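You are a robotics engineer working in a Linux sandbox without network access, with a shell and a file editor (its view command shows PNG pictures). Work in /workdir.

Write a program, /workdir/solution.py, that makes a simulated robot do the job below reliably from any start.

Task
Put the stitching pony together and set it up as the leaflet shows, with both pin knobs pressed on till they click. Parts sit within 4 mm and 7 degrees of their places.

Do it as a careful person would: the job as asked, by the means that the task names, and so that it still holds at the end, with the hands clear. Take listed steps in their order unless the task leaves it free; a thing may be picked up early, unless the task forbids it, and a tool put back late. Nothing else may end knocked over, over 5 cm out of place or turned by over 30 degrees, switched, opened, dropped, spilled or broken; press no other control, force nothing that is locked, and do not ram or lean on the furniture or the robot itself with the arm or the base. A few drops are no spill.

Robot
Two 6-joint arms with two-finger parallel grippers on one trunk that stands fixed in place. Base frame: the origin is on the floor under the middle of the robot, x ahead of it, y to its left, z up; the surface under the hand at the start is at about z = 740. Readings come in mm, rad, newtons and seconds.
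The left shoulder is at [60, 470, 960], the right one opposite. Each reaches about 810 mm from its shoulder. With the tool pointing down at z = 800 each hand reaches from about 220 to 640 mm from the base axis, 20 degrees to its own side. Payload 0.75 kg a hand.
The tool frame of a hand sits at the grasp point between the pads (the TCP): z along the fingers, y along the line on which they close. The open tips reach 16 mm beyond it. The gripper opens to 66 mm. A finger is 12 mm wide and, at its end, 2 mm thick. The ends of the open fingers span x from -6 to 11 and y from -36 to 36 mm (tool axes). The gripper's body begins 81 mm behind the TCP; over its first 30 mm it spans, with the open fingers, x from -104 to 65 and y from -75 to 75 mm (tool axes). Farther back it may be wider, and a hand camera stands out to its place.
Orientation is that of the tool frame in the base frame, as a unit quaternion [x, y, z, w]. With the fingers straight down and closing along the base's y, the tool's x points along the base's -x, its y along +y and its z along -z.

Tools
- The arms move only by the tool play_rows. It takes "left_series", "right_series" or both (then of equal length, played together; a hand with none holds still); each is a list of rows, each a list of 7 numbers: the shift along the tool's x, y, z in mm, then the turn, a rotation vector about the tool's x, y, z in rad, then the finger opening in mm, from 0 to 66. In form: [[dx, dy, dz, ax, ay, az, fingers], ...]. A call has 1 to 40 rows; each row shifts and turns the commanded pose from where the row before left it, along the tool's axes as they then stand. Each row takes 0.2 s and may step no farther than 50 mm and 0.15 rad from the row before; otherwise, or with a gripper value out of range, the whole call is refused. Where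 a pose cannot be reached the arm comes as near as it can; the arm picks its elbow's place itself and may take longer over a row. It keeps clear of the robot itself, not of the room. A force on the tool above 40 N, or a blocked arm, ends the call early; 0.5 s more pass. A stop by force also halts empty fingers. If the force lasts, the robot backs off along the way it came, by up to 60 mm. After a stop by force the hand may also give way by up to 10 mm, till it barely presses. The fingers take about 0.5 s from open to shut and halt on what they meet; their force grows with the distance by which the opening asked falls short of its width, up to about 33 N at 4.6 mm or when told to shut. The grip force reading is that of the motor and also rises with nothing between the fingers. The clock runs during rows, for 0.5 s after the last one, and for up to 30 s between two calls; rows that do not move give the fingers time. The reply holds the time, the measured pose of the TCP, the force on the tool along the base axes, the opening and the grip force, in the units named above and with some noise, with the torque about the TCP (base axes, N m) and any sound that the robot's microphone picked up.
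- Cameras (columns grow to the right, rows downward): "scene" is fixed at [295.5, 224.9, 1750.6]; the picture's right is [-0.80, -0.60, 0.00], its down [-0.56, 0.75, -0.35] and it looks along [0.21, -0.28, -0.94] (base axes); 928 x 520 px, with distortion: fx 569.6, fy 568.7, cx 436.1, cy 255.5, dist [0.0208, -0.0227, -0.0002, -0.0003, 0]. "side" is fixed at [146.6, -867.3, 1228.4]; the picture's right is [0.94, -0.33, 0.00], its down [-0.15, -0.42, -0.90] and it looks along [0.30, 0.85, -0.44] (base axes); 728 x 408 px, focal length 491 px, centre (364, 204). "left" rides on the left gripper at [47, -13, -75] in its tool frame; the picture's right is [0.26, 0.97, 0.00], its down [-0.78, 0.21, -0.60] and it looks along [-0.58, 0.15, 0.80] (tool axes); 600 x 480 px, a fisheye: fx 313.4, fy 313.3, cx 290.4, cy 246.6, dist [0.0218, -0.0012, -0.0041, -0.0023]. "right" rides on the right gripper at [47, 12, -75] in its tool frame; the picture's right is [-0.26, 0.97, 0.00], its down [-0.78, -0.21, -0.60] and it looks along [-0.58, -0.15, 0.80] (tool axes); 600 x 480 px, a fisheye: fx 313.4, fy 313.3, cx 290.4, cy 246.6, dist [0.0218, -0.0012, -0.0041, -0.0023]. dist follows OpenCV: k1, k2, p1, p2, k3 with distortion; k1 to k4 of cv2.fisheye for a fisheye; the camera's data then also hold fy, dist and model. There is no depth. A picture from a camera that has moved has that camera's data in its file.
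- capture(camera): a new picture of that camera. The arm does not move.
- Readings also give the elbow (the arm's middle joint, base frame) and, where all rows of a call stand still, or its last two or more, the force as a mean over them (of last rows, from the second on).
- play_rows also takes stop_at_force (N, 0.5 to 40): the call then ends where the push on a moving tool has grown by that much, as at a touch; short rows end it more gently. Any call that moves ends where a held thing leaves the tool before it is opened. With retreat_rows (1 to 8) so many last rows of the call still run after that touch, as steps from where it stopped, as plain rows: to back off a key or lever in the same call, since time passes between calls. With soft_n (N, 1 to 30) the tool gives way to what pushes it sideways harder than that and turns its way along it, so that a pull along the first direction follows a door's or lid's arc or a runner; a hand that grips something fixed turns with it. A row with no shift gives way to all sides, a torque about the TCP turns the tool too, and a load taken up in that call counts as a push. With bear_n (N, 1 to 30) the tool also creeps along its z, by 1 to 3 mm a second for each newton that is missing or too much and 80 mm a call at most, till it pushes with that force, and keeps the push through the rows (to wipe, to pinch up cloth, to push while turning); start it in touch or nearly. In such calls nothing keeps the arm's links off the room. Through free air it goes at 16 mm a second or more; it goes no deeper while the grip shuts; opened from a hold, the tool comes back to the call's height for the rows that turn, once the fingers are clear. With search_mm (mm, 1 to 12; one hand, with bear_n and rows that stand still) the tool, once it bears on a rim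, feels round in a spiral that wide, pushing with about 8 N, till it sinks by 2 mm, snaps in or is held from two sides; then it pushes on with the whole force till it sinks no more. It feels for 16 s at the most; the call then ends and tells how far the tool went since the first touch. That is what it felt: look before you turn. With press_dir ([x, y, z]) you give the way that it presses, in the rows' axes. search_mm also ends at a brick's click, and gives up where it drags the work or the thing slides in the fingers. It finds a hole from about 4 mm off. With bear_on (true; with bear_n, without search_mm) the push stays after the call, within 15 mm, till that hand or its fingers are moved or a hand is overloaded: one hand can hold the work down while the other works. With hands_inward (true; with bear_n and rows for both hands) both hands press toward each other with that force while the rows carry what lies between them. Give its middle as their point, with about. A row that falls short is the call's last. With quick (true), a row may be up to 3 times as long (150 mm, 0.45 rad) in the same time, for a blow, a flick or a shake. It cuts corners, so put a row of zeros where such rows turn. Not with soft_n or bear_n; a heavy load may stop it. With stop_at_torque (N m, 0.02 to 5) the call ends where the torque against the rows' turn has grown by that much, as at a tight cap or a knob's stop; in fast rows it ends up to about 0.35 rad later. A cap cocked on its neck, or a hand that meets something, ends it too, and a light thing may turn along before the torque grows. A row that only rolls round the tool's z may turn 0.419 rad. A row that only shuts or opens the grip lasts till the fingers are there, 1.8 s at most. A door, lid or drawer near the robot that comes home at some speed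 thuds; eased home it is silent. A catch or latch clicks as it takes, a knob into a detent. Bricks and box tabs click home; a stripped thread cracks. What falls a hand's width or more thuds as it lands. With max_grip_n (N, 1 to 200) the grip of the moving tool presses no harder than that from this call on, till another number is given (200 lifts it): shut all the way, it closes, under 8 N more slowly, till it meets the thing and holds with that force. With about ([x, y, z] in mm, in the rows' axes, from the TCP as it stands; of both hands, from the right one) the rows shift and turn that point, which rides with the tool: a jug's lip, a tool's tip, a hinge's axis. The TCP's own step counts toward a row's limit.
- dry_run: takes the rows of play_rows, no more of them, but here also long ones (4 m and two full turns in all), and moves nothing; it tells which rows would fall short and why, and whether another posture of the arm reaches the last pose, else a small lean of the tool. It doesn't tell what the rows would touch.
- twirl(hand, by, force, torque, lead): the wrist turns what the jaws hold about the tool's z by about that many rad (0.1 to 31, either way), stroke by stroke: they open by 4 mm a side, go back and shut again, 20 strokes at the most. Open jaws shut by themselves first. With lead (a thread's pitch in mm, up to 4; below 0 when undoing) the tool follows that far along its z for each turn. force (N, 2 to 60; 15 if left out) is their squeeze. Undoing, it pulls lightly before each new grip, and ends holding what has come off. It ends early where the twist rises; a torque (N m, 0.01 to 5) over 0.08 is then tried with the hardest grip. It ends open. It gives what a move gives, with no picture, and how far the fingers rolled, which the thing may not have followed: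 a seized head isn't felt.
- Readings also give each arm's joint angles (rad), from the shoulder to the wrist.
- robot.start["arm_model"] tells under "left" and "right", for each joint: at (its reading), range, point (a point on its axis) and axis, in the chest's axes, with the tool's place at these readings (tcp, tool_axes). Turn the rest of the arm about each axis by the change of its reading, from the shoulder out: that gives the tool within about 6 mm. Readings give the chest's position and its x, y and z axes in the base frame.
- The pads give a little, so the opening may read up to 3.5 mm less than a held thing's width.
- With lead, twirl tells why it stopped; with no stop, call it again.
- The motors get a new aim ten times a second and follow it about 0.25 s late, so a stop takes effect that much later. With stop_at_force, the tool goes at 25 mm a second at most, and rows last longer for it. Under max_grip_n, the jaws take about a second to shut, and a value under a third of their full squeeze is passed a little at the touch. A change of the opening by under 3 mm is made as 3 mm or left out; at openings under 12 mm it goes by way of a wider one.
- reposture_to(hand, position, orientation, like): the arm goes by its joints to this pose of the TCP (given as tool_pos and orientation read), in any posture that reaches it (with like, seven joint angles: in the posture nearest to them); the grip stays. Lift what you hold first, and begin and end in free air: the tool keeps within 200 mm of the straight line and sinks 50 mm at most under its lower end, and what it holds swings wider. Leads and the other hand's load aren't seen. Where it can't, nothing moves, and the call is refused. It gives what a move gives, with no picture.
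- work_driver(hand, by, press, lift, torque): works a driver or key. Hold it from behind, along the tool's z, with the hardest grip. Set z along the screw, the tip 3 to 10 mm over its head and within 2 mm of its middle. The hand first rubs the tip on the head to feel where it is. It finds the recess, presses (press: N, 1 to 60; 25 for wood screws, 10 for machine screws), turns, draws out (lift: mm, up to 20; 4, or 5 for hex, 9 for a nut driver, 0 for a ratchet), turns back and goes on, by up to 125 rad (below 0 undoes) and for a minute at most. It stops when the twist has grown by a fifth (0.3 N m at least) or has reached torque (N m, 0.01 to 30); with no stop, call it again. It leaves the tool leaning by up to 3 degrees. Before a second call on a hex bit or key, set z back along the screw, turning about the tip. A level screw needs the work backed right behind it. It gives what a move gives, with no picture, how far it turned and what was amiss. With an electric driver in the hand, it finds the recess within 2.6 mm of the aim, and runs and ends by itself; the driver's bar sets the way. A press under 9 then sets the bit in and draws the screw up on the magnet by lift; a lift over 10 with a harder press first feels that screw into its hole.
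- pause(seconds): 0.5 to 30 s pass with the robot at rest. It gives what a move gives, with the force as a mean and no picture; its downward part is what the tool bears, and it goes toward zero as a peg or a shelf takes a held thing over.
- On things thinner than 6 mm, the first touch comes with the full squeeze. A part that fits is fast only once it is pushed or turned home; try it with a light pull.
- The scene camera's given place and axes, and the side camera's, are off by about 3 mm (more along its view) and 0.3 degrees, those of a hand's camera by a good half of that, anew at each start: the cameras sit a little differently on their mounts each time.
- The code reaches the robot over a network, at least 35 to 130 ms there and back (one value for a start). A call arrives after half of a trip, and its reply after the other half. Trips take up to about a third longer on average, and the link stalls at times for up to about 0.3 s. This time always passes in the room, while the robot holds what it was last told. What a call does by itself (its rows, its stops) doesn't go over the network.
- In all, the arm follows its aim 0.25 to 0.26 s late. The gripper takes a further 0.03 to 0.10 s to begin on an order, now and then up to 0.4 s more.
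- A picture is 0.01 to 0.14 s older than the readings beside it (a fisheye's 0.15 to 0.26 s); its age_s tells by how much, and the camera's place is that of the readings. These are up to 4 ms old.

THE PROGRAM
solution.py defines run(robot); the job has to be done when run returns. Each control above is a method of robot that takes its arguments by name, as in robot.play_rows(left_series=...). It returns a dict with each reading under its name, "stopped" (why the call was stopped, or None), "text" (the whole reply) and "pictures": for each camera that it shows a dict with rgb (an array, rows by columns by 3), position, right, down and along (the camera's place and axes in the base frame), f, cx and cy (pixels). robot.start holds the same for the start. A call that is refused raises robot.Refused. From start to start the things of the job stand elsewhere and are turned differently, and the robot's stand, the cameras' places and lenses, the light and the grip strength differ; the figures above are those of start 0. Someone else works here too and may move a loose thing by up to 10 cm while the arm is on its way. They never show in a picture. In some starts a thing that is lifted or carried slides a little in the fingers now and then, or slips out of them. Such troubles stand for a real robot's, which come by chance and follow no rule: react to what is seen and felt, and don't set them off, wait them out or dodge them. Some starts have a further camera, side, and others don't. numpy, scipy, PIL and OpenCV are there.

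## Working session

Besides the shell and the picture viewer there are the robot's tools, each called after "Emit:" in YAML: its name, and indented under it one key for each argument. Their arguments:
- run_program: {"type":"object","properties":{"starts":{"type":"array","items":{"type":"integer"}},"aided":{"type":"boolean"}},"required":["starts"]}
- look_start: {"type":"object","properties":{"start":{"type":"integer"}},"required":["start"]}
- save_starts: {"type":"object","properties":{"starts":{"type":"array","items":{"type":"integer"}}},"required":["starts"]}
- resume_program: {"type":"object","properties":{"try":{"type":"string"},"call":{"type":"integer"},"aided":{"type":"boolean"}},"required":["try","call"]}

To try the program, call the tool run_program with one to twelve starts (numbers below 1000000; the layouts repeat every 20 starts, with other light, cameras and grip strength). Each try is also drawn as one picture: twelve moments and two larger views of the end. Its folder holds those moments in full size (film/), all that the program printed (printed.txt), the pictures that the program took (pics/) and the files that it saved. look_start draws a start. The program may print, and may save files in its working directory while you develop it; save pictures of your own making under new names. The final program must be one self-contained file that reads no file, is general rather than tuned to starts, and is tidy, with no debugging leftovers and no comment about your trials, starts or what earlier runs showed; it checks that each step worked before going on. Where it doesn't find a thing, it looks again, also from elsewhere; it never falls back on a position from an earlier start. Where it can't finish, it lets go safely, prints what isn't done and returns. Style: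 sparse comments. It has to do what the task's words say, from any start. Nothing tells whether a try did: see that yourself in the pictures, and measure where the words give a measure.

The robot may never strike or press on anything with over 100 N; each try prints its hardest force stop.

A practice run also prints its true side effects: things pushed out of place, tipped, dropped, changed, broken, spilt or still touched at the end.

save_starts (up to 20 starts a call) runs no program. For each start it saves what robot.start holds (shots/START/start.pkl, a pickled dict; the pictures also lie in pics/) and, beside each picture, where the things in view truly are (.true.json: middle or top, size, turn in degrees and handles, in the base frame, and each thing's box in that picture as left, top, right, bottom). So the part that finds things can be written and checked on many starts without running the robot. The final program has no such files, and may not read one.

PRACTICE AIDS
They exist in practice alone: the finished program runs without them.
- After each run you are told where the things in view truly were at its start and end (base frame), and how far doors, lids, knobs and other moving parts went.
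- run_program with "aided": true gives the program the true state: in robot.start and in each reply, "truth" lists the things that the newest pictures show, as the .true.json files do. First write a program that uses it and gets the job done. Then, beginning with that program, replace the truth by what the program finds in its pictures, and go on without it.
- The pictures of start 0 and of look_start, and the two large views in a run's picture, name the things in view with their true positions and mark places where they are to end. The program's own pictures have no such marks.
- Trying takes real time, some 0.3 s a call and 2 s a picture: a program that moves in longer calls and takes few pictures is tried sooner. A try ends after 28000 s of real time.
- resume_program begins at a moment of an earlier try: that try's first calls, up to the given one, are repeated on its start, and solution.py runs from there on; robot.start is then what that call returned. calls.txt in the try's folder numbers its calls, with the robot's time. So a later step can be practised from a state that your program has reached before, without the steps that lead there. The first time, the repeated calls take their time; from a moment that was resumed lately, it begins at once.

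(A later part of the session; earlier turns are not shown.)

```bash
cd /workdir; cat src/k_look.py; sed -n 1,170p src/l_handle.py
```

```text
# ---------------------------------------------------------------- getting about and looking

TOUR = [((390, 130, 1070), (480, 0), -40), ((320, 120, 1050), (340, 40), 0), ((400, 340, 1060), (430, 300), -90),
        ((520, 230, 1070), (630, 110), 20), ((520, 430, 1040), (500, 170), -120), ((280, 340, 1020), (500, 150), -20)]


class Watcher(Rig):
    def room(self, arm, extra=()):
        return Room(self.scene, [arm.held], self.other(arm).limb.solids() + list(extra))

    def go(self, arm, q):
        """Takes an arm to a posture by a clear way; False if there is none."""
        load = arm.held and (arm.held.shape, arm.held.T)
        opening = arm.limb.width if arm.held else max(arm.opening, arm.limb.width)
        for margin in (24, 12, 5) if slack(q) > -.04 else ():
            corners = route(self.room(arm), arm.limb, arm.q, q, opening, load, margin)
            if corners:
                arm.travel(corners, (.7 if arm.held else 1) * (.6 if margin < 20 else 1))
                return True
        return False

    def reach(self, arm, T):
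        if not self.go(arm, arm.posture(T)):
            raise Trouble('no clear way for the %s arm' % arm.hand)

    def park(self, *arms):
        for arm in arms or list(self.arms.values()) * 2:
            if np.abs(arm.q - PARK[arm.hand]).max() > .1:
                self.go(arm, PARK[arm.hand])

    def tour(self, raised=0.):
        """Pictures of the whole table, from the fixed cameras and from both hands."""
        self.park()
        shots = [self.shoot(name) for name in self.fixed_cameras]
        for hand, arm in self.arms.items():
            side, arm.opening = np.array([1, 1 if hand == 'left' else -1, 1]), OPEN
            for eye, target, heading in TOUR:
                Ts = arm.limb.gazes(np.r_[target, TABLE] * side, eye * side + EZ * raised, np.arange(36) * np.pi / 18)[0]
                Q = arm.limb.posture(Ts)
                q = Q[np.argmax(-Ts[:, :3, 0] @ (rz(heading * DEG)[:, 0] * side) - 10 * (slack(Q) < 0))]
                if self.room(arm).arm_gap(arm.limb, q[None], OPEN, 25)[0] > 20 and self.go(arm, q):
                    shots.append(self.shoot(hand))
            self.park(arm)
        return shots

    def survey(self):
        for arm in sorted(self.arms.values(), key=lambda arm: -arm.tool[2, 3]):
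            arm.synchronise()
            arm.travel([arm.posture(shifted(arm.tool, EZ * max(0, 1010 - arm.tool[2, 3]))), PARK[arm.hand]])
        for raised in (0, 30, 60):
            shots = self.tour(raised)
            if self.scene.calibrate(shots):
                self.scene.chart(shots)
                return True
        return False

    def look(self, name, things, shot=None, sure=()):
        """Takes a picture and follows the things in it; gives those that were seen."""
        shot, seen = shot or self.shoot(name), []
        for thing in dict.fromkeys(things):
            note(before := thing.pose)
            fit = self.scene.track(shot, thing, thing.mishaps()[:1 if thing in sure else None])
            note('    look', name, thing.kind.name, fit and (fit.good, fit.level, fit.share, int(fit.points), fit.surprise), between(before, thing.pose) * np.repeat([1, 1 / DEG], 3))
            seen += [thing] if fit and fit.good else []
        note(shot)
        return seen

    def watch(self, cameras, things):
        """Follows things with several cameras; what one has seen, the next only refines."""
        seen = []
        for name in cameras:
            seen += self.look(name, things, sure=seen)
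        return seen

    def peer(self, arm, watched, things=(), keep_off=(), **wishes):
        """Brings an empty hand to where its camera sees the watched points; False if it can't."""
        arm.opening = OPEN
        blockers = self.scene.bodies(things) + self.other(arm).limb.solids()
        places = vantages(self.room(arm, keep_off), arm.limb, watched, blockers, **wishes)
        return any(self.go(arm, q) for q in itertools.islice(places, 4))

    def nearest(self, spot):
        return sorted(self.arms.values(), key=lambda arm: norm(arm.limb.origin - spot))

    def examine(self, thing, arm=None, near=None, views=1):
        """Has a hand look at a thing from nearby, from other sides if need be; None if that shows nothing sure."""
        arm, sight, seen, marks = arm or self.nearest(thing.middle)[0], None, 0, []
        self.park(self.other(arm))
        for _ in range(views + 1):
            if seen < views and self.peer(arm, apply(thing.pose, thing.shape.face[:16]), [thing], across=sight, near=near):
                shot = self.shoot(arm.hand)
                seen += thing in self.look(arm.hand, [self.scene.base, thing.parent or thing, thing], shot)
                marks.append(self.scene.presence(shot, thing))
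                sight = unit(thing.middle - shot.pose[:3, 3])
        return True if seen else False if np.isfinite(marks).any() and np.nanmax(marks) < .4 else None

    def confirm(self, thing, arm=None, **wishes):
        """Examines a thing, and gives it up for lost if it isn't seen; one in its seat only if it is clearly gone."""
        there = self.examine(thing, arm, **wishes)
        if there is False or not (there or thing.seat or thing.searches):
            thing.lose()
        return thing.found

    def glance(self):
        """Checks in the fixed pictures that things are still where they were."""
        shots = [self.shoot(name) for name in self.fixed_cameras]
        for thing in [self.scene.base, self.scene.rack, self.scene.tray] + self.scene.parts:
            marks = [self.scene.presence(shot, thing) for shot in shots if thing.found]
            if np.isfinite(marks).any() and np.nanmax(marks) < .3 and not thing.doubted:
                note('MISSING', thing.kind.name, marks)
                thing.doubted = True
                self.confirm(thing)

    def find_again(self, thing):
        """Searches for a thing round where it last was, and then all over the table."""
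        scene, last = self.scene, thing.middle
        self.park()
        shots = [self.shoot(name) for name in self.fixed_cameras]
        hint = scene.seek(thing, shots, last, 140, True, .3) or scene.seek(thing, shots, anyhow=True, enough=.45)
        spot, thing.found, sight = thing.middle if hint else np.r_[last[:2], TABLE + 20], False, None
        note('HINT', thing.kind.name, hint, thing.merit, spot)
        for arm in self.nearest(spot)[:1] * 2 + self.nearest(spot)[1:]:
            self.park(self.other(arm))
            unknown = [(UNKNOWN, pose(np.r_[spot[:2], TABLE]))]
            if self.peer(arm, spot + grid((-25, 25), (-25, 25), 0), keep_off=unknown, across=sight, far=1.3):
                shots.append(self.shoot(arm.hand))
                self.look(arm.hand, [scene.base] * scene.base.found, shots[-1])
                sight = unit(spot - shots[-1].pose[:3, 3])
        thing.found = hint
        if not scene.seek(thing, shots, spot, 140, True, .58):
            note('TOUR', thing.kind.name, thing.merit)
            shots += self.tour(20)
            any(scene.seek(thing, shots, anyhow=anyhow, enough=enough) for anyhow, enough in ((False, .6), (True, .55), (True, .4)))
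        note('FOUND', thing.kind.name, thing.found, thing.merit, thing.middle, thing.pose[2, :3])
        thing.searches += 1
# ---------------------------------------------------------------- handling the parts

def foremost(thing, way):
    """The middle of the end of a thing that points along way."""
    own, P = way @ thing.pose[:3, :3], thing.shape.skin
    reach = P @ (own.round() if np.abs(own).max() > .97 else own)
    return apply(thing.pose, P[reach > reach.max() - 1.2].mean(0))


def has_moved(thing, T, shift=4., turn=6.):
    distance, turned = thing.kind.apart(T, thing.T)
    return distance > shift or turned > turn * DEG


class Worker(Watcher):
    def __init__(self, robot):
        super().__init__(robot)
        self.steps = leaflet_steps(self.scene.base)
        self.seats = [seat for step in self.steps for seat in step]

    def fetch(self, thing, hop):
        """Picks a thing up, unless a close look shows that it needs another plan."""
        arm, planned = self.arms[hop.hand], thing.T
        grasp = inv(thing.pose) @ hop.start.T @ hop.grasp

        def tool(back):
            return thing.pose @ grasp @ pose(-EZ * back)
        if not self.confirm(thing, arm, near=arm.posture(tool(BACK_OFF))) or has_moved(thing, planned, 3, 4):
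            return
        arm.opening = hop.opening
        thing.shunned.append(grasp)
        self.reach(arm, tool(BACK_OFF))
        shot = self.shoot(arm.hand)
        if thing not in self.look(arm.hand, [self.scene.base, thing], shot) and self.scene.presence(shot, thing) < .4:
            thing.lose()
        if not thing.found or has_moved(thing, planned, 6, 8):
            del thing.shunned[-1:]
            return
        arm.glide(tool(22))
        self.look(arm.hand, [thing])
        arm.settle(tool(20), within=1.5, axis=arm.tool[:3, 2], tries=4)
        arm.glide(tool(0))
        arm.settle(tool(0), within=1.2, tries=3)
        self.look(arm.hand, [thing])
        self.take_hold(arm, thing, hop)
        self.look(arm.hand, [thing])
        if thing is self.scene.base:
            arm.glide(shifted(arm.tool, hop.start.way), 6, still=1)
        elif not self.draw(arm, hop.start.way) and hop.start.seat:
            return self.lodge(arm, hop.start, [arm.hand])
        self.look(arm.hand, [thing])
        note('  lifted', arm.limb.width, between(grasp, inv(thing.T)) * np.repeat([1, 1 / DEG], 3))

    def take_hold(self, arm, thing, hop):
        """Shuts the fingers on a thing, which lines up between them."""
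        arm.grip(0.)
        note('  gripped', arm.limb.width, hop.width)
        if abs(arm.limb.width + 1 - hop.width) > 4.5:
            raise Trouble('missed the %s' % thing.kind.name)
        arm.held, arm.hold, arm.goal, thing.searches, thing.doubted = thing, arm.limb.width, hop.end, 0, False
        self.clicked = False
        middle, axis = apply(hop.grasp, PAD), hop.grasp[:3, 1]
        across = arm.tool[:3, 1] @ thing.pose[:3, :3]
        spin_to = np.arctan2(across[1], across[0]) - np.arctan2(axis[1], axis[0]) if thing.kind.turned else 0
        thing.attach(arm.limb.tool, pose(R=rz(spin_to)))
        thing.loosen(spread_of(thing.T, (.8, 3, .8), (4, 2, 4), middle))
        R = turn_onto(thing.T[:3, :3] @ axis, EY) @ thing.T[:3, :3]
        X = pose(apply(thing.T, middle) * [1, 0, 1] - R @ middle, R)
        self.scene.correct(thing, arm.limb.tool, X, np.linalg.inv(spread_of(X, (1e3, .3, 1e3), (1, 1e3, 1), middle)))

    def draw(self, arm, shift):
        """Draws the held thing free; False, and back where it was, if it sticks."""
        start = arm.tool
        for T in (shifted(start, unit(shift) * min(14, norm(shift))), shifted(start, shift)):
            arm.glide(T, 6, still=1)
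            note('  draw', arm.miss(T, TIP) @ unit(shift))
            if arm.miss(T, TIP) @ unit(shift) < -6:
                arm.glide(start, 4)
                return False
        return True

    def deliver(self, arm):
        """Takes what a hand holds to its goal or, if it can't, to a free place."""
        thing, goal = arm.held, arm.goal
        if thing is self.scene.base:
            return self.leave(arm, arm.hold + 9)
        station = goal and goal.held_as(inv(thing.T), arm.hold, arm.hand) or self.refuge(arm)
        note('  deliver', thing.kind.name, 'seat' if station.seat else 'relay', station.T[:3, 3], station.T[2, :3])
        thing.attach(thing.parent, inv(station.twin(HANDS.index(arm.hand), 0)))
        arm.goal, grip = None, thing.T
        for extra in (30, 0):
            T = shifted(station.T, station.way + extra * unit(station.way)) @ inv(thing.T)
            if not extra:
                self.reach(arm, T)
            elif slack(arm.posture(T)) < 0 or station.room.arm_gap(arm.limb, arm.posture(T)[None], arm.hold, 8)[0] < 5:
                continue
            else:
                self.go(arm, arm.posture(T))
            self.look(arm.hand, [self.scene.base, thing])
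            if has_moved(thing, grip, 5, 6):
                arm.goal = goal
                return
        self.insert(arm, station) if station.seat else self.set_down(arm, station)
        if goal and not arm.held:
            del thing.shunned[-1:]

    def refuge(self, arm):
        thing, room = arm.held, Room(self.scene, [arm.held])
        Ts, charges = free_places(self.scene, thing.kind, room, np.array(thing.kind.rests))
        charges += np.maximum(norm((Ts[:, :3, 3] - arm.limb.origin)[:, :2]) - 540, 0) / 15
        charges += norm(Ts[:, :3, 3] - thing.middle) / 150 + 10 * (thing.kind.turned & (np.abs(Ts[:, 2, 2]) < .99))
        grasp = Grasps([inv(thing.T)], [arm.hold], [0.])
        for k in np.argsort(charges)[:1200]:
            station = Station(self.scene, thing.kind, Ts[k], room, grasps=grasp).held_as(grasp.T[0], arm.hold, arm.hand)
            if station and station.cost.min() < 4 + 3 * RNG.exponential():
                return station
        raise Trouble('no place to put the %s down' % thing.kind.name)

    def feed(self, arm, tool, point, out, end, force=0.):
        """Moves the tool in to the end, pressing up to a force where it is held back; gives how far out it stays."""
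        def left():
            return arm.miss(tool(0), point) @ out
        for s in np.r_[np.arange(left() - 3, end + 1, -3), end]:
            arm.glide(tool(s), 3)
            note('  feed', s, arm.miss(tool(s), point), arm.force)
            for push in np.arange(3, force + 1, 3):
                if left() > s + 3.2 and not self.clicked:
                    arm.press(tool(left()), point, -out * push)
                    note('    push', push, arm.miss(tool(s), point), arm.force)
            if left() > s + 3.2 or self.clicked:
                break
        return left()

    def let_go(self, arm, opening):
        thing = arm.held
        arm.follow(np.array([arm.q]))
        arm.held = None
        thing.attach(thing.seat and self.scene.base)
        arm.grip(opening)
        arm.glide(arm.tool @ pose(-EZ * BACK_OFF), still=1)

    def set_down(self, arm, station):
        thing = arm.held

        def tool(s):
            return shifted(station.T, EZ * s) @ inv(thing.T)
        self.clicked = False
        arm.glide(tool(5))
        point = apply(inv(arm.tool), foremost(thing, -EZ))
        self.feed(arm, tool, point, EZ, -8)
        note('  down', between(station.T, thing.pose) * np.repeat([1, 1 / DEG], 3))
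        self.leave(arm, station.opening[0])

    def leave(self, arm, opening):
        """Lets go of a thing on the table, and sees how it has come to rest."""
        thing = arm.held
        self.let_go(arm, opening)
        rest = resting(thing.kind, thing.pose, 30, 30)
        thing.put(thing.pose if rest is None else rest, None, 2.5, 3)
        if thing not in self.look(arm.hand, [thing]):
            self.confirm(thing, arm)

    def insert(self, arm, station):
        """Feeds the held part into its seat under the eyes of both hands, and lets it go there."""
        thing, seat, other = arm.held, station.seat, self.other(arm)
        things, out = self.beside(seat) + [thing], seat.outward

        def tool(s):
            return shifted(seat.place(s), offset) @ inv(thing.T)
```

```bash
cd /workdir; sed -n 171,400p src/l_handle.py; cat src/z_main.py
```

```text
        def look():
            self.watch(cameras, things)
            return seat.gauge(thing.pose)
        offset, grip, inside, self.clicked = np.zeros(3), thing.T, seat.travel - 3.5, False
        P = apply(thing.pose, thing.shape.skin)
        lead = P[P @ out < (P @ out).min() + 25]
        lead = lead[::1 + len(lead) // 16]
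        sweep = [solid for T in (tool(seat.travel), tool(station.short), tool(station.short) @ pose(-EZ * BACK_OFF))
                 for solid in arm.limb.solids(q=arm.posture(T))]
        sight = unit(lead.mean(0) - arm.limb.camera.pose[:3, 3])
        cameras = [other.hand] * self.peer(other, np.vstack([lead, lead - 14 * out]), things, sweep, across=sight) + [arm.hand]
        look()
        if seat.kind is WASHER and self.push(other, seat.host, sweep):
            cameras = [arm.hand]
        try:
            for attempt in range(6):
                offset = unit(np.cross(out, RNG.normal(size=3))) * min(max(attempt - 1, 0), 2)
                arm.glide(tool(seat.travel + 6), 4)
                if has_moved(thing, grip, 8, 9):
                    arm.goal = station
                    return self.ease(other)
                look()
                note('  doubt', np.sqrt(np.diag(thing.doubt(seat.guide))) * np.repeat([1, 1 / DEG], 3))
                point = apply(inv(arm.tool), foremost(thing, -out))
                arm.settle(tool(seat.travel + 2.5), point, .7, out)
                left = self.feed(arm, tool, point, out, inside - 3.5, 0 if seat.upright else seat.force)
                if left > inside and seat.upright and not self.clicked:
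                    arm.feel(-out)
                    miss = arm.miss(tool(0), point)
                    left, offset = miss @ out, offset + miss - out * (miss @ out)
                    note('  FELT', thing.kind.name, left, offset)
                if left < inside and not self.clicked:
                    self.feed(arm, tool, point, out, station.short or -6, seat.force)
                self.jolt(seat)
                left, aside, tilt = look()
                note('  gauge', left, aside, tilt / DEG)
                if self.clicked or left < inside and aside < 5:
                    break
            else:
                raise Trouble('the %s does not go in' % thing.kind.name)
            if not seat.clicked:
                self.press_on(arm, seat, tool(0), point, out)
                look()
        except Trouble:
            if not arm.holds() or not self.clicked and self.draw(arm, tool(seat.travel + 10)[:3, 3] - arm.tool[:3, 3]):
                raise
        self.lodge(arm, station, cameras)

    def beside(self, seat):
        """The things that bear on a seat."""
        hosted = [other.thing for other in self.seats if other.thing and other is not seat and seat.host in (other, other.host or 0)]
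        return [seat.holder] + hosted

    def jolt(self, seat):
        """Allows for the things round a seat having given way to a push."""
        for thing in self.beside(seat)[1:]:
            thing.loosen(spread_of(thing.T, .3 + 2 * np.abs(thing.seat.out * [1, 1, 0]), .6, thing.shape.middle))

    def lodge(self, arm, station, cameras):
        """Lets go of a part in its seat, and sees how it sits."""
        thing, seat = arm.held, station.seat
        drop = abs(seat.gauge(thing.pose)[0] * seat.out[2])
        if seat.holder is self.scene.base:
            seat.thing, thing.seat, seat.clicked = thing, seat, seat.clicked or self.clicked
        self.let_go(arm, min(arm.hold + 1 + 2 * station.spare, OPEN))
        self.ease(self.other(arm))
        thing.forget(spread_of(thing.T, 1.2 + .6 * drop * np.abs(seat.out), 2, thing.shape.middle))
        seen = self.watch(cameras, self.beside(seat) + [thing])
        note('  SEATED', thing.kind.name, thing in seen, np.array(seat.gauge(thing.pose)) * [1, 1, 1 / DEG], between(seat.T, thing.T) * np.repeat([1, 1 / DEG], 3))
        if thing not in seen:
            self.confirm(thing)

    def press_on(self, arm, seat, T, point, out):
        """Presses ever harder until the catch clicks."""
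        for force in range(6, 36, 4):
            if not self.clicked:
                arm.press(T, point, -out * force)
                note('  press', force, arm.miss(T, point), arm.force)
        seat.clicked = self.clicked
        arm.press(arm.tool, point, -out)

    def touch(self, arm, thing, T, way, opening, gap):
        """Brings the fingers to a gap short of a thing; gives the pose in which they meet it."""
        touch = inv(thing.pose) @ T
        arm.opening, self.clicked = opening, False
        self.reach(arm, shifted(T, -gap * way))
        self.look(arm.hand, [self.scene.base, thing])
        return thing.pose @ touch

    def touching(self, arm, seat, keep_off=()):
        thing, out = seat.thing, seat.outward
        room, left = Room(self.scene, [thing], keep_off), max(seat.gauge(thing.pose)[0], 0)
        return touches(thing, room, arm.limb, foremost(thing, out), -out, seat.straddle, left)

    def push(self, arm, seat, keep_off=()):
        """Pushes a part home with the fingertips, and keeps them there; False if they can't get at it."""
        thing, out = seat.thing, seat.outward
        T, cost = self.touching(arm, seat, self.other(arm).limb.solids() + list(keep_off))
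        note('  SHOVE', thing.kind.name, arm.hand, seat.gauge(thing.pose)[0], cost)
        if np.isinf(cost):
            return False
        T = self.touch(arm, thing, T, -out, seat.straddle, 16)
        point, left = tip_corner(-out @ T[:3, :3]), max(seat.gauge(thing.pose)[0], 0)

        def tool(s):
            return shifted(T, out * (s - left))
        arm.settle(tool(left + 5), point, 1., out)
        arm.pushing = seat
        went = np.clip(left - self.feed(arm, tool, point, out, -8, seat.force + 3 * seat.upright), 0, left)
        if not seat.clicked:
            self.press_on(arm, seat, tool(0), point, out)
        for moved in [thing] + [other.thing for other in self.seats if other.host is seat and other.thing]:
            moved.T = shifted(moved.T, -seat.out * went)
            moved.loosen(spread_of(moved.T, 1 + (1.5 + went / 5) * np.abs(seat.out), 1.5, moved.shape.middle))
        return True

    def ease(self, arm):
        """Takes the fingertips off the part on which they push."""
        seat, arm.pushing = arm.pushing, None
        if seat:
            arm.glide(shifted(arm.tool, seat.outward * 20), still=1)
            self.jolt(seat)
            self.look(arm.hand, self.beside(seat) + [seat.thing])
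            note('  SHOVED', seat.kind.name, np.array(seat.gauge(seat.thing.pose)) * [1, 1, 1 / DEG])

    def shove(self, *seats):
        """Pushes parts home; if they ride on the draw bar, the other hand holds that in."""
        bar = seats[0].host if seats[0].guide.kind is BAR else None
        self.park()
        arm = min(self.arms.values(), key=lambda arm: sum(min(self.touching(arm, seat)[1], 99) for seat in seats) + (
            min(self.touching(self.other(arm), bar)[1], 30) if bar else 0))
        if bar and not self.push(self.other(arm), bar) and self.push(arm, bar):
            self.ease(arm)
        for seat in seats:
            if not self.push(arm, seat):
                raise Trouble('no way to push the %s home' % seat.kind.name)
            self.ease(arm)
        self.ease(self.other(arm))

    def nudge(self, arm, thing, T, shift, end):
        """Pushes or hooks a thing over the table with the side of the fingertips."""
        self.park(self.other(arm))
        T = self.touch(arm, thing, T, unit(shift), NUDGE_OPENING, 7)
        arm.settle(shifted(T, -7 * unit(shift)), within=1.5, tries=2)
        arm.glide(shifted(T, shift), 5, still=1)
        note('  nudge', arm.miss(shifted(T, shift), TIP), arm.force)
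        arm.glide(shifted(arm.tool, EZ * 30 - 5 * unit(shift)), still=1)
        thing.put(end, None, 6, 8)
        thing.searches, thing.shunned, thing.nudged = 0, [], thing.nudged + 1
        self.confirm(thing, arm)
        note('  NUDGED', thing.found, thing.middle - apply(end, thing.shape.middle), thing.kind.apart(end, thing.pose)[1] / DEG)

    def recover(self):
        """Takes stock after a trouble, and draws the empty hands back."""
        for arm in self.arms.values():
            self.ease(arm)
            if arm.held and not arm.holds():
                arm.held.lose()
                arm.held = arm.goal = None
            if not arm.held and np.abs(arm.q - PARK[arm.hand]).max() > .1:
                if arm.limb.width > arm.opening + 4:
                    arm.grip(min(arm.limb.width + 10, OPEN))
                Ts = [arm.tool] + [shifted(arm.tool, 45 * unit(EZ * up - arm.tool[:3, 2])) for up in (0, 1, 9)]
                Q = arm.posture(np.array(Ts))
                k = np.argmax(self.room(arm).arm_gap(arm.limb, Q, arm.limb.width, 30) - 100 * (slack(Q) < -.04) - [5, 0, 3, 6])
                if k:
                    arm.glide(Ts[k], still=1)
# ---------------------------------------------------------------- the job

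class Job(Worker):
    def __init__(self, robot):
        super().__init__(robot)
        self.surveyed, self.inspected, self.current, self.vetted = False, False, None, {}
        self.base_stood, self.base_suits = None, False

    def loose(self):
        return [thing for thing in self.scene.parts if thing.found and not thing.seat]

    def lying_on(self, thing):
        lifts = poses(np.outer([0, 6, 14, 28], EZ), np.tile(np.eye(3), (4, 1, 1))) @ thing.pose
        clear = {other: gaps(thing.shape, lifts, other.shape, other.pose, 1) for other in self.loose() if other is not thing}
        return [other for other, gap in clear.items() if gap.min() < min(gap[0], 0) - 2]

    def start_station(self, thing, room, grasps=None):
        way, within = EZ * 30, None
        for seat in self.seats:
            left, aside, tilt = seat.gauge(thing.pose)
            if seat.kind is thing.kind and not seat.thing and -5 < left < seat.travel and aside < 6 and tilt < 15 * DEG:
                way, within = seat.outward * (seat.travel + 10 - left), seat
        station = Station(self.scene, thing.kind, thing.pose, room, way, seat=within, grasps=grasps)
        for G in thing.shunned:
            D = inv(G) @ thing.kind.alike[:, None] @ station.grasps.T
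            station.cost += 4 * np.exp(-(norm(D[..., :3, 3]) / 15) ** 2 - (3 - np.trace(D[..., :3, :3], axis1=2, axis2=3)) * 4)
        return station

    def seat_stations(self, kind, room):
        return [seat_station(self.scene, seat, room, short, short and 3 + short / 15)
                for seat in self.seats if seat.kind is kind and not seat.thing for short in (0, *seat.shorts)]

    def before(self, kind, siblings=False):
        """The empty seats that are filled before the turn of a kind."""
        turn = next(k for k, step in enumerate(self.steps) if any(seat.kind is kind for seat in step))
        return [seat for step in self.steps[:turn + (siblings and len(self.steps[turn]) > 1)] for seat in step if not seat.thing]

    def future(self, thing, siblings=False, cleared=True):
        """The room as it will be when a thing's turn comes."""
        gone = [other for other in self.loose() if cleared and any(seat.kind is other.kind for seat in self.before(thing.kind))]
        drift = [(seat.kind.shape, shifted(seat.place(), d)) for seat in self.before(thing.kind) if siblings
                 and seat.kind in (JAW, COVER, BAR) for d in grid((-12, 12), (-15, 15), 0)]
        return Room(self.scene, [thing] + gone, drift, self.before(thing.kind, siblings))

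    def awkwardness(self, seat):
        room = Room(self.scene, self.loose(), filled=[other for other in self.before(seat.kind, True) if other is not seat])
        return min(seat_station(self.scene, seat, room, short).price() + short / 30 for short in (0, *seat.shorts))

    def bring_base(self):
        """Draws the empty base a little nearer if some of its seats are out of reach; False if it stays."""
        base, stands, options = self.scene.base, self.scene.base.T, []
        marks = {seat: min(self.awkwardness(seat), 30) for seat in self.seats}
        note('  BASE', list(marks.values()))
        if max(marks.values()) < 12 or norm(base.middle - self.base_stood) > 15:
            return False
        room = Room(self.scene, [base])
        steps = 42 * spin(2, np.arange(12) * np.pi / 6)[:, :, 0]
        for step in (step for step in steps if keeps_clear(base, room, np.array([shifted(stands, step * t) for t in (.3, .6, 1.1)])).all()):
            base.T = shifted(stands, step)
            options.append((sum(min(self.awkwardness(seat), 30) - mark for seat, mark in marks.items() if mark > 4), step))
        base.T = stands
        note('  BASE', options)
        for gain, step in sorted(options, key=lambda option: option[0]):
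            station = Station(self.scene, BASE_BY_MORTISES, stands, room, step, 4.)
            if gain < -4 and station.best():
                note('DRAG', step, gain)
                self.fetch(base, Hop(station, None, *station.best(), 0.))
                return True
        return False

    def plan(self, thing, direct=True):
        """Hops that take a thing to a seat; if not direct, the first ends where it can wait for its turn."""
        start = self.start_station(thing, Room(self.scene, [thing]))
        goals = self.seat_stations(thing.kind, self.future(thing))
        if self.lying_on(thing) or not start.best():
            return None
        hops, relays = direct and chain(start, goals, most=1, ceiling=9), []
        for _ in range(3):
            if not hops or hops[0].cost > 25:
                relays += relay_stations(self.scene, thing.kind, self.future(thing, not direct, False))
                hops = chain(start, goals, relays, direct=direct)
        return hops

    def fill(self, seats):
        """Makes one move toward filling one of the seats."""
        things = [thing for thing in self.scene.parts if not thing.seat and any(seat.kind is thing.kind for seat in seats)]
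        plans = [(self.plan(thing), thing) for thing in things if thing.found]
        hops, thing = min(plans, key=lambda plan: plan[0][0].cost if plan[0] else np.inf, default=(None, None))
        if hops:
            note('PLAN', thing.kind.name, [hop.hand for hop in hops], hops[0].cost, 'grasp', hops[0].grasp[:3, 3], hops[0].grasp[:3, 2], hops[0].width, hops[-1].end.short)
            return self.fetch(thing, hops[0])
        for thing in things:
            if not thing.found:
                return self.find_again(thing)
        if not any(self.free(thing) for thing in things):
            raise Trouble('no way to place the %s' % things[0].kind.name)

    def prepare(self):
        """Makes one move toward getting within reach what would be out of it later; False if none is needed."""
        self.base_suits = self.base_suits or not self.bring_base()
        if not self.base_suits:
            return True
        for thing in self.loose():
            if thing in self.vetted and not has_moved(thing, self.vetted[thing], 10, 15):
                continue
            later = self.start_station(thing, self.future(thing, True)).price()
            if later > 6:
                now = self.start_station(thing, Room(self.scene, [thing])).price()
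                note('  VET', thing.kind.name, thing.middle, now, later)
                if (np.isinf(later) or now < later - 2) and self.stage(thing):
                    return True
            self.vetted[thing] = thing.T
        return False

    def stage(self, thing, depth=2):
        """Makes one move toward putting a thing where it can wait for its turn; False if there is none."""
        hops = self.plan(thing, direct=False)
        if not hops:
            return depth > 0 and self.free(thing, depth - 1)
        note('STAGE', thing.kind.name, [hop.hand for hop in hops], hops[0].cost, hops[0].end.T[:3, 3])
        self.fetch(thing, hops[0])
        return True

    def free(self, thing, depth=1):
        """Makes one move toward a thing becoming fit to be picked up; False if there is none."""
        if self.lying_on(thing):
            return any(self.stage(other, depth) for other in self.lying_on(thing))
        if self.start_station(thing, Room(self.scene, [thing])).price() < 4 or thing.nudged > 7:
            return False
        near = [other for other in self.loose() if other is not thing and norm(other.middle - thing.middle) < 260]
        for frail, bearable in ((False, 9), (True, 16)):
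            def start(*gone):
                return self.start_station(thing, Room(self.scene, [thing, *gone]), all_grasps(thing.kind, frail))
            station = start()
            note('  FRAIL', thing.kind.name, frail, station.price())
            if frail and station.price() < bearable:
                thing.nudged += 1
                self.fetch(thing, Hop(station, None, *station.best(), 0.))
                return True
            if start(*near).price() < min(bearable, station.price() - 1):
                near.sort(key=lambda other: (start(other).price(), norm(other.middle - thing.middle)))
                if any(self.stage(other, 0) for other in near[:2]):
                    return True
        return self.draw_near(thing)

    def draw_near(self, thing):
        """Pushes a thing to where it is easier to pick up; False if it can't."""
        if not self.confirm(thing):
            return True
        room, grasps = Room(self.scene, [thing]), (thing.kind.alike[:, None] @ all_grasps(thing.kind).T).reshape(-1, 4, 4)
        grasps, options = RNG.permutation(grasps[(thing.pose @ grasps)[:, 2, 2] < -.6])[:200], []
        for arm in self.arms.values():
            for T, shift, cost, end in zip(*nudges(thing, room, arm.limb)):
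                remote = min(overreach(limb.origin, end @ grasps).min(initial=200) for limb in self.scene.limbs.values())
                options.append((max(remote, -40) / 6 + cost / 3 + norm(shift) / 80 + RNG.uniform(), arm, T, shift, end))
        options = sorted(options, key=lambda option: option[0])[:30]
        marks = [mark + min(Station(self.scene, thing.kind, end, room).price(), 12) / 2 for mark, *_, end in options]
        if options:
            _, arm, T, shift, end = options[np.argmin(marks)]
            note('NUDGE', thing.kind.name, arm.hand, thing.middle, shift, T[:3, 2], T[2, 3], min(marks), apply(end, thing.shape.middle), thing.kind.apart(end, thing.pose)[1] / DEG)
            self.nudge(arm, thing, T, shift, end)
        return bool(options)

    def is_home(self, seat):
        left, aside, tilt = seat.gauge(seat.thing.pose)
        fussy = seat.mends < 2
        return seat.clicked and np.hypot(left, aside) < (2.5 if fussy else 3.8) and tilt < (4.5 if fussy else 6.5) * DEG

    def mend(self, seat):
        thing = seat.thing
        seat.mends += 1
        if seat.mends > 12:
            raise Trouble('the %s does not sit right' % thing.kind.name)
        if self.confirm(thing, views=2) and not self.is_home(seat):
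            left, aside, tilt = seat.gauge(thing.pose)
            note('MEND', thing.kind.name, left, aside, tilt / DEG)
            held_fast = seat.kind is KNOB and seat.clicked or any(other.host is seat and other.thing for other in self.seats)
            if seat.kind is WEDGE and seat.mends % 4:
                self.shove(self.seats[self.seats.index(seat) - 1], *[seat] * (seat.mends % 4 > 1))
            elif held_fast or aside < 4 and tilt < 14 * DEG and left < seat.travel and seat.mends % 4:
                self.shove(seat)
            else:
                thing.unseat()

    def advance(self):
        """Makes one more move of the job; False when nothing is left."""
        if not self.surveyed:
            self.surveyed, self.base_stood = self.survey(), self.scene.base.middle
            return self.surveyed
        for arm in self.arms.values():
            if arm.held:
                self.deliver(arm)
                return True
        self.glance()
        for thing in self.scene.things:
            if not thing.found and not thing.searches:
                self.find_again(thing)
        for step in self.steps:
            for seat in step:
                if seat.thing and not self.is_home(seat):
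                    self.current, self.inspected = seat, False
                    self.mend(seat)
                    return True
            seats = [seat for seat in step if not seat.thing]
            if seats:
                self.current, self.inspected = seats[0], False
                if not self.prepare():
                    self.fill(seats)
                return True
        if not self.inspected:
            self.inspect()
            self.inspected = True
            return True
        return False

    def inspect(self):
        """Looks the finished pony over from several sides."""
        base, seen = self.scene.base, set()
        for x, z in ((-128, 60), (-40, 80), (0, 160), (110, 50)):
            spot = apply(base.pose, (x, 0, z))
            arm = self.nearest(spot)[0]
            self.park(self.other(arm))
            if self.peer(arm, spot + grid((-15, 15), (-15, 15), 25), self.scene.parts):
                seen.update(self.look(arm.hand, [base] + [seat.thing for seat in self.seats]))
        for thing in self.scene.parts:
            note('FINAL', thing.kind.name, thing in seen, np.array(thing.seat.gauge(thing.pose)) * [1, 1, 1 / DEG])
            if thing not in seen:
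                self.examine(thing)

    def work(self):
        shaken = False
        for _ in range(240):
            try:
                if shaken:
                    shaken = False
                    self.recover()
                if not self.advance():
                    break
            except Trouble as trouble:
                note('TROUBLE', trouble)
                shaken = True
                if self.current:
                    self.current.troubles += 1
                    if self.current.troubles > 7:
                        break
        self.finish()

    def finish(self):
        try:
            self.recover()
            for arm in self.arms.values():
                if arm.held:
                    arm.goal = None
                    self.deliver(arm)
            self.park()
        except Trouble as trouble:
            print('Could not clear away:', trouble)
        undone = [seat.kind.name for seat in self.seats if not (seat.thing and self.is_home(seat))]
        print('Not done: ' + ', '.join(undone) if undone else 'The stitching pony is set up.')


def run(robot):
    Job(robot).work()
```

```bash
cd /workdir; cat dev/L.sh dev/F.sh dev/wrap.py dev/build.py dev/t25.py; ls runs/026_start4 | head -20
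```

```text
#!/bin/bash
# L.sh run : the main events of a log
grep -hE "PLAN|SEATED|TROUBLE|CRASH|MEND|MISSING|HINT|FOUND|TOUR|TEXT|PRINT|== end|FINAL|STAGE|NUDGE|FRAIL|SHOVE|VET|DRAG|BASE|FELT" /workdir/runs/$1/log.txt | cut -c1-${2:-170}
#!/bin/bash
# F.sh run [from to] : the feeds of a log
awk -F/ -v a=${2:-0} -v b=${3:-99999} '$1>=a && $1<=b' /workdir/runs/$1/log.txt | grep -v "travel\| look \|== adv" | cut -c1-${4:-110} | awk '/settle/{l=$0;next}{if(l)print substr(l,1,40); l="";print}'
# ---- dev wrapper
import pickle as _pk, time as _time, json as _json, os as _os, traceback as _tb
np.set_printoptions(suppress=True, precision=2, linewidth=220, floatmode='fixed')
_S = dict(calls=0, pics=0, t=0.)
def _f(x):
    if isinstance(x, (float, np.floating)): return '%.2f' % x
    if isinstance(x, np.ndarray): return '[' + ' '.join('%.1f' % v for v in x.ravel()) + ']'
    if isinstance(x, (tuple, list)): return '(' + ' '.join(map(_f, x)) + ')'
    return str(x).replace('\n', '|')
_KINDS = {k: v for k, v in globals().items() if isinstance(v, Kind)}
_FIX = {**_KINDS, **{k + '.shape': v.shape for k, v in _KINDS.items()}, 'PALM': PALM, 'UNK': UNKNOWN, 'UL': UPPER_LINK, 'FL': FORE_LINK, 'F1': FINGER_SHADOWS[1], 'F2': FINGER_SHADOWS[-1]}
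_FIX.update({'class.' + k: v for k, v in list(globals().items()) if isinstance(v, type) and v.__module__ == Kind.__module__})
class _P(_pk.Pickler):
    ids = {id(v): k for k, v in _FIX.items()}
    def persistent_id(self, o): return 'robot' if isinstance(o, _Robot) else self.ids.get(id(o))
class _U(_pk.Unpickler):
    def persistent_load(self, k): return _S.get('robot') if k == 'robot' else _FIX[k]
def note(*a):
    if isinstance(a[0], np.ndarray): return
    if isinstance(a[0], Shot):
        s = a[0]; s.refresh()
        with open('shots.pkl', 'ab') as f: _P(f).dump(dict(n=s.number, call=_S['calls'], name=s.name, pose=s.pose, bodies=s.world.bodies(), blockers=s.blockers))
        return
    with open('log.txt', 'a') as f: f.write('%d/%d %s\n' % (_S['calls'], _S['pics'], ' '.join(map(_f, a))))
class _Robot:
    def __init__(self, r): self.r, self.start, self.Refused = r, r.start, r.Refused
    def __getattr__(self, name):
        def call(**k):
            _S['calls'] += 1
            out = getattr(self.r, name)(**k)
            if name == 'capture':
                _S['pics'] += 1
                p = dict(out['pictures'][k['camera']]); ok, buf = cv2.imencode('.png', p.pop('rgb'), [cv2.IMWRITE_PNG_COMPRESSION, 1])
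                _os.makedirs('my', exist_ok=True); _pk.dump((p, buf), open('my/%d.pkl' % _S['pics'], 'wb'))
            else:
                _S['t'] = out.get('t', _S['t'])
                odd = [l for l in out['text'].split('\n') if not l.startswith(('t:', 'left_', 'right_', 'chest', 'left joints', 'right joints', 'stopped'))]
                if odd or out['stopped']: note('  TEXT', out['stopped'], odd)
            return out
        return call
_shoot = Rig.shoot
def _shoot2(self, name):
    s = _shoot(self, name); s.number = _S['pics']; return s
Rig.shoot = _shoot2
_advance = Job.advance
def _advance2(self):
    if not any(a.held for a in self.arms.values()):
        with open('snap%d.pkl' % _S['calls'], 'wb') as f: _P(f).dump((self, {k: _S[k] for k in ('calls', 'pics')}))
    note('== advance', 'cpu', _time.process_time(), 't', _S['t'])
    if _S['calls'] > _CFG.get('calls', 3000): return False
    if _CFG.get('seats') is not None and sum(t.seat is not None for t in self.scene.parts) >= _CFG['seats']: return False
    return _advance(self)
Job.advance = _advance2
_run = run
def run(robot):
    global _CFG, Job
    cv2.setNumThreads(1)
    _CFG = _json.load(open('/workdir/dev/cfg.json'))
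    _S['robot'] = robot = _Robot(robot)
    if _CFG.get('resume'):
        job, st = _U(open(_CFG['resume'], 'rb')).load(); _S.update(st)
        [a.__dict__.setdefault('pushing', None) for a in job.arms.values()]; [(s.__dict__.setdefault('force', n.force), s.__dict__.setdefault('upright', n.upright)) for s, n in zip(job.seats, [x for st in leaflet_steps(None) for x in st])]
        job.take(robot.start); Job = lambda r: job
    import builtins; builtins.print = lambda *a: note('PRINT', *a)
    try: _run(robot)
    except Exception: note('CRASH', _tb.format_exc()[-1500:])
    note('== end', 'cpu', _time.process_time(), 't', _S['t'])
"""build.py [final] [key=value ...]"""
import glob,sys,json,re
def source(): return '\n\n'.join(open(f).read().rstrip('\n')+'\n' for f in sorted(glob.glob('/workdir/src/[a-z]_*.py')))
if __name__=='__main__':
    s=source()
    if 'final' in sys.argv: s=re.sub(r'(?m)^ *note\(.*\n','',s)
    else:
        s='import os; os.environ["OMP_NUM_THREADS"]=os.environ["OPENBLAS_NUM_THREADS"]="1"\n'+s+''.join(open('/workdir/dev/'+a[4:]).read() for a in sys.argv if a.startswith('exp='))+open('/workdir/dev/wrap.py').read()
        json.dump({k:(int(v) if v.isdigit() else v) for k,v in (a.split('=') for a in sys.argv[1:])},open('/workdir/dev/cfg.json','w'))
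    compile(s,'solution.py','exec'); open('/workdir/solution.py','w').write(s)
"""t25.py run x,y,z half pics... : crops around a point of the base frame"""
from sv import *
import sys
run=glob.glob('/workdir/runs/'+sys.argv[1]+'*')[0]; R=records(run); ims=[]; p=np.array(eval(sys.argv[2]),float); half=float(sys.argv[3])
for a in sys.argv[4:]:
    raw=a.endswith('r'); n=int(a.rstrip('r')); d=R[n]; v=View('x',picture(run,n)); v.pose,v.blockers=d['pose'],d['blockers']
    B=[T for s,T in d['bodies'] if s is BASE.shape][0]; P=apply(inv(v.pose)@B,p); c=v.lens.project(P); k=240/(half*v.lens.f[0]/norm(P))
    im=draw(v,[] if raw else d['bodies'],k); up=v.lens.project(P+EZ@v.pose[:3,:3])-c
    M=cv2.getRotationMatrix2D(tuple(map(float,c*k)),np.degrees(np.arctan2(up[0],-up[1])),1); M[:,2]+=(240,240)-c*k
    im=cv2.warpAffine(im,M,(480,480)); im=np.uint8(255*(im/255.)**.65); cv2.putText(im,str(n),(5,20),0,.7,(0,255,255),2); ims.append(im)
sheet(ims,min(len(ims),4),'/workdir/v/a.png')
calls.txt
film
film.png
log.txt
my
pics
printed.txt
shots.pkl
snap1165.pkl
snap1206.pkl
snap1246.pkl
snap1286.pkl
snap1326.pkl
snap1366.pkl
snap1406.pkl
snap1446.pkl
snap1486.pkl
snap1526.pkl
snap1566.pkl
snap1606.pkl
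```

```bash
cd /workdir; grep -n "" runs/026_start4/log.txt | awk -F: '{print}' | grep -v "settle\|travel" | awk '{ if ($0 ~ / (9[6-9][0-9])\//) print }' | cut -c1-200 | head -80; head -5 runs/026_start4/log.txt
```

```text
582/210 == advance cpu 1.74 t 0.00
584/212 PLAN washer (left) 6.46 grasp [-3.8 0.0 29.0] [0.4 -0.0 -0.9] 39.60 0
585/212 travel right miss [1.2 10.7 -13.5 -3.5 7.0 4.8]
586/212 travel left miss [-6.6 1.4 -6.6 -0.5 4.2 -5.6]
587/213     look left base (True 0 0.92 181 0.31) [-0.0 -0.0 0.0 -0.0 0.0 0.0]
```

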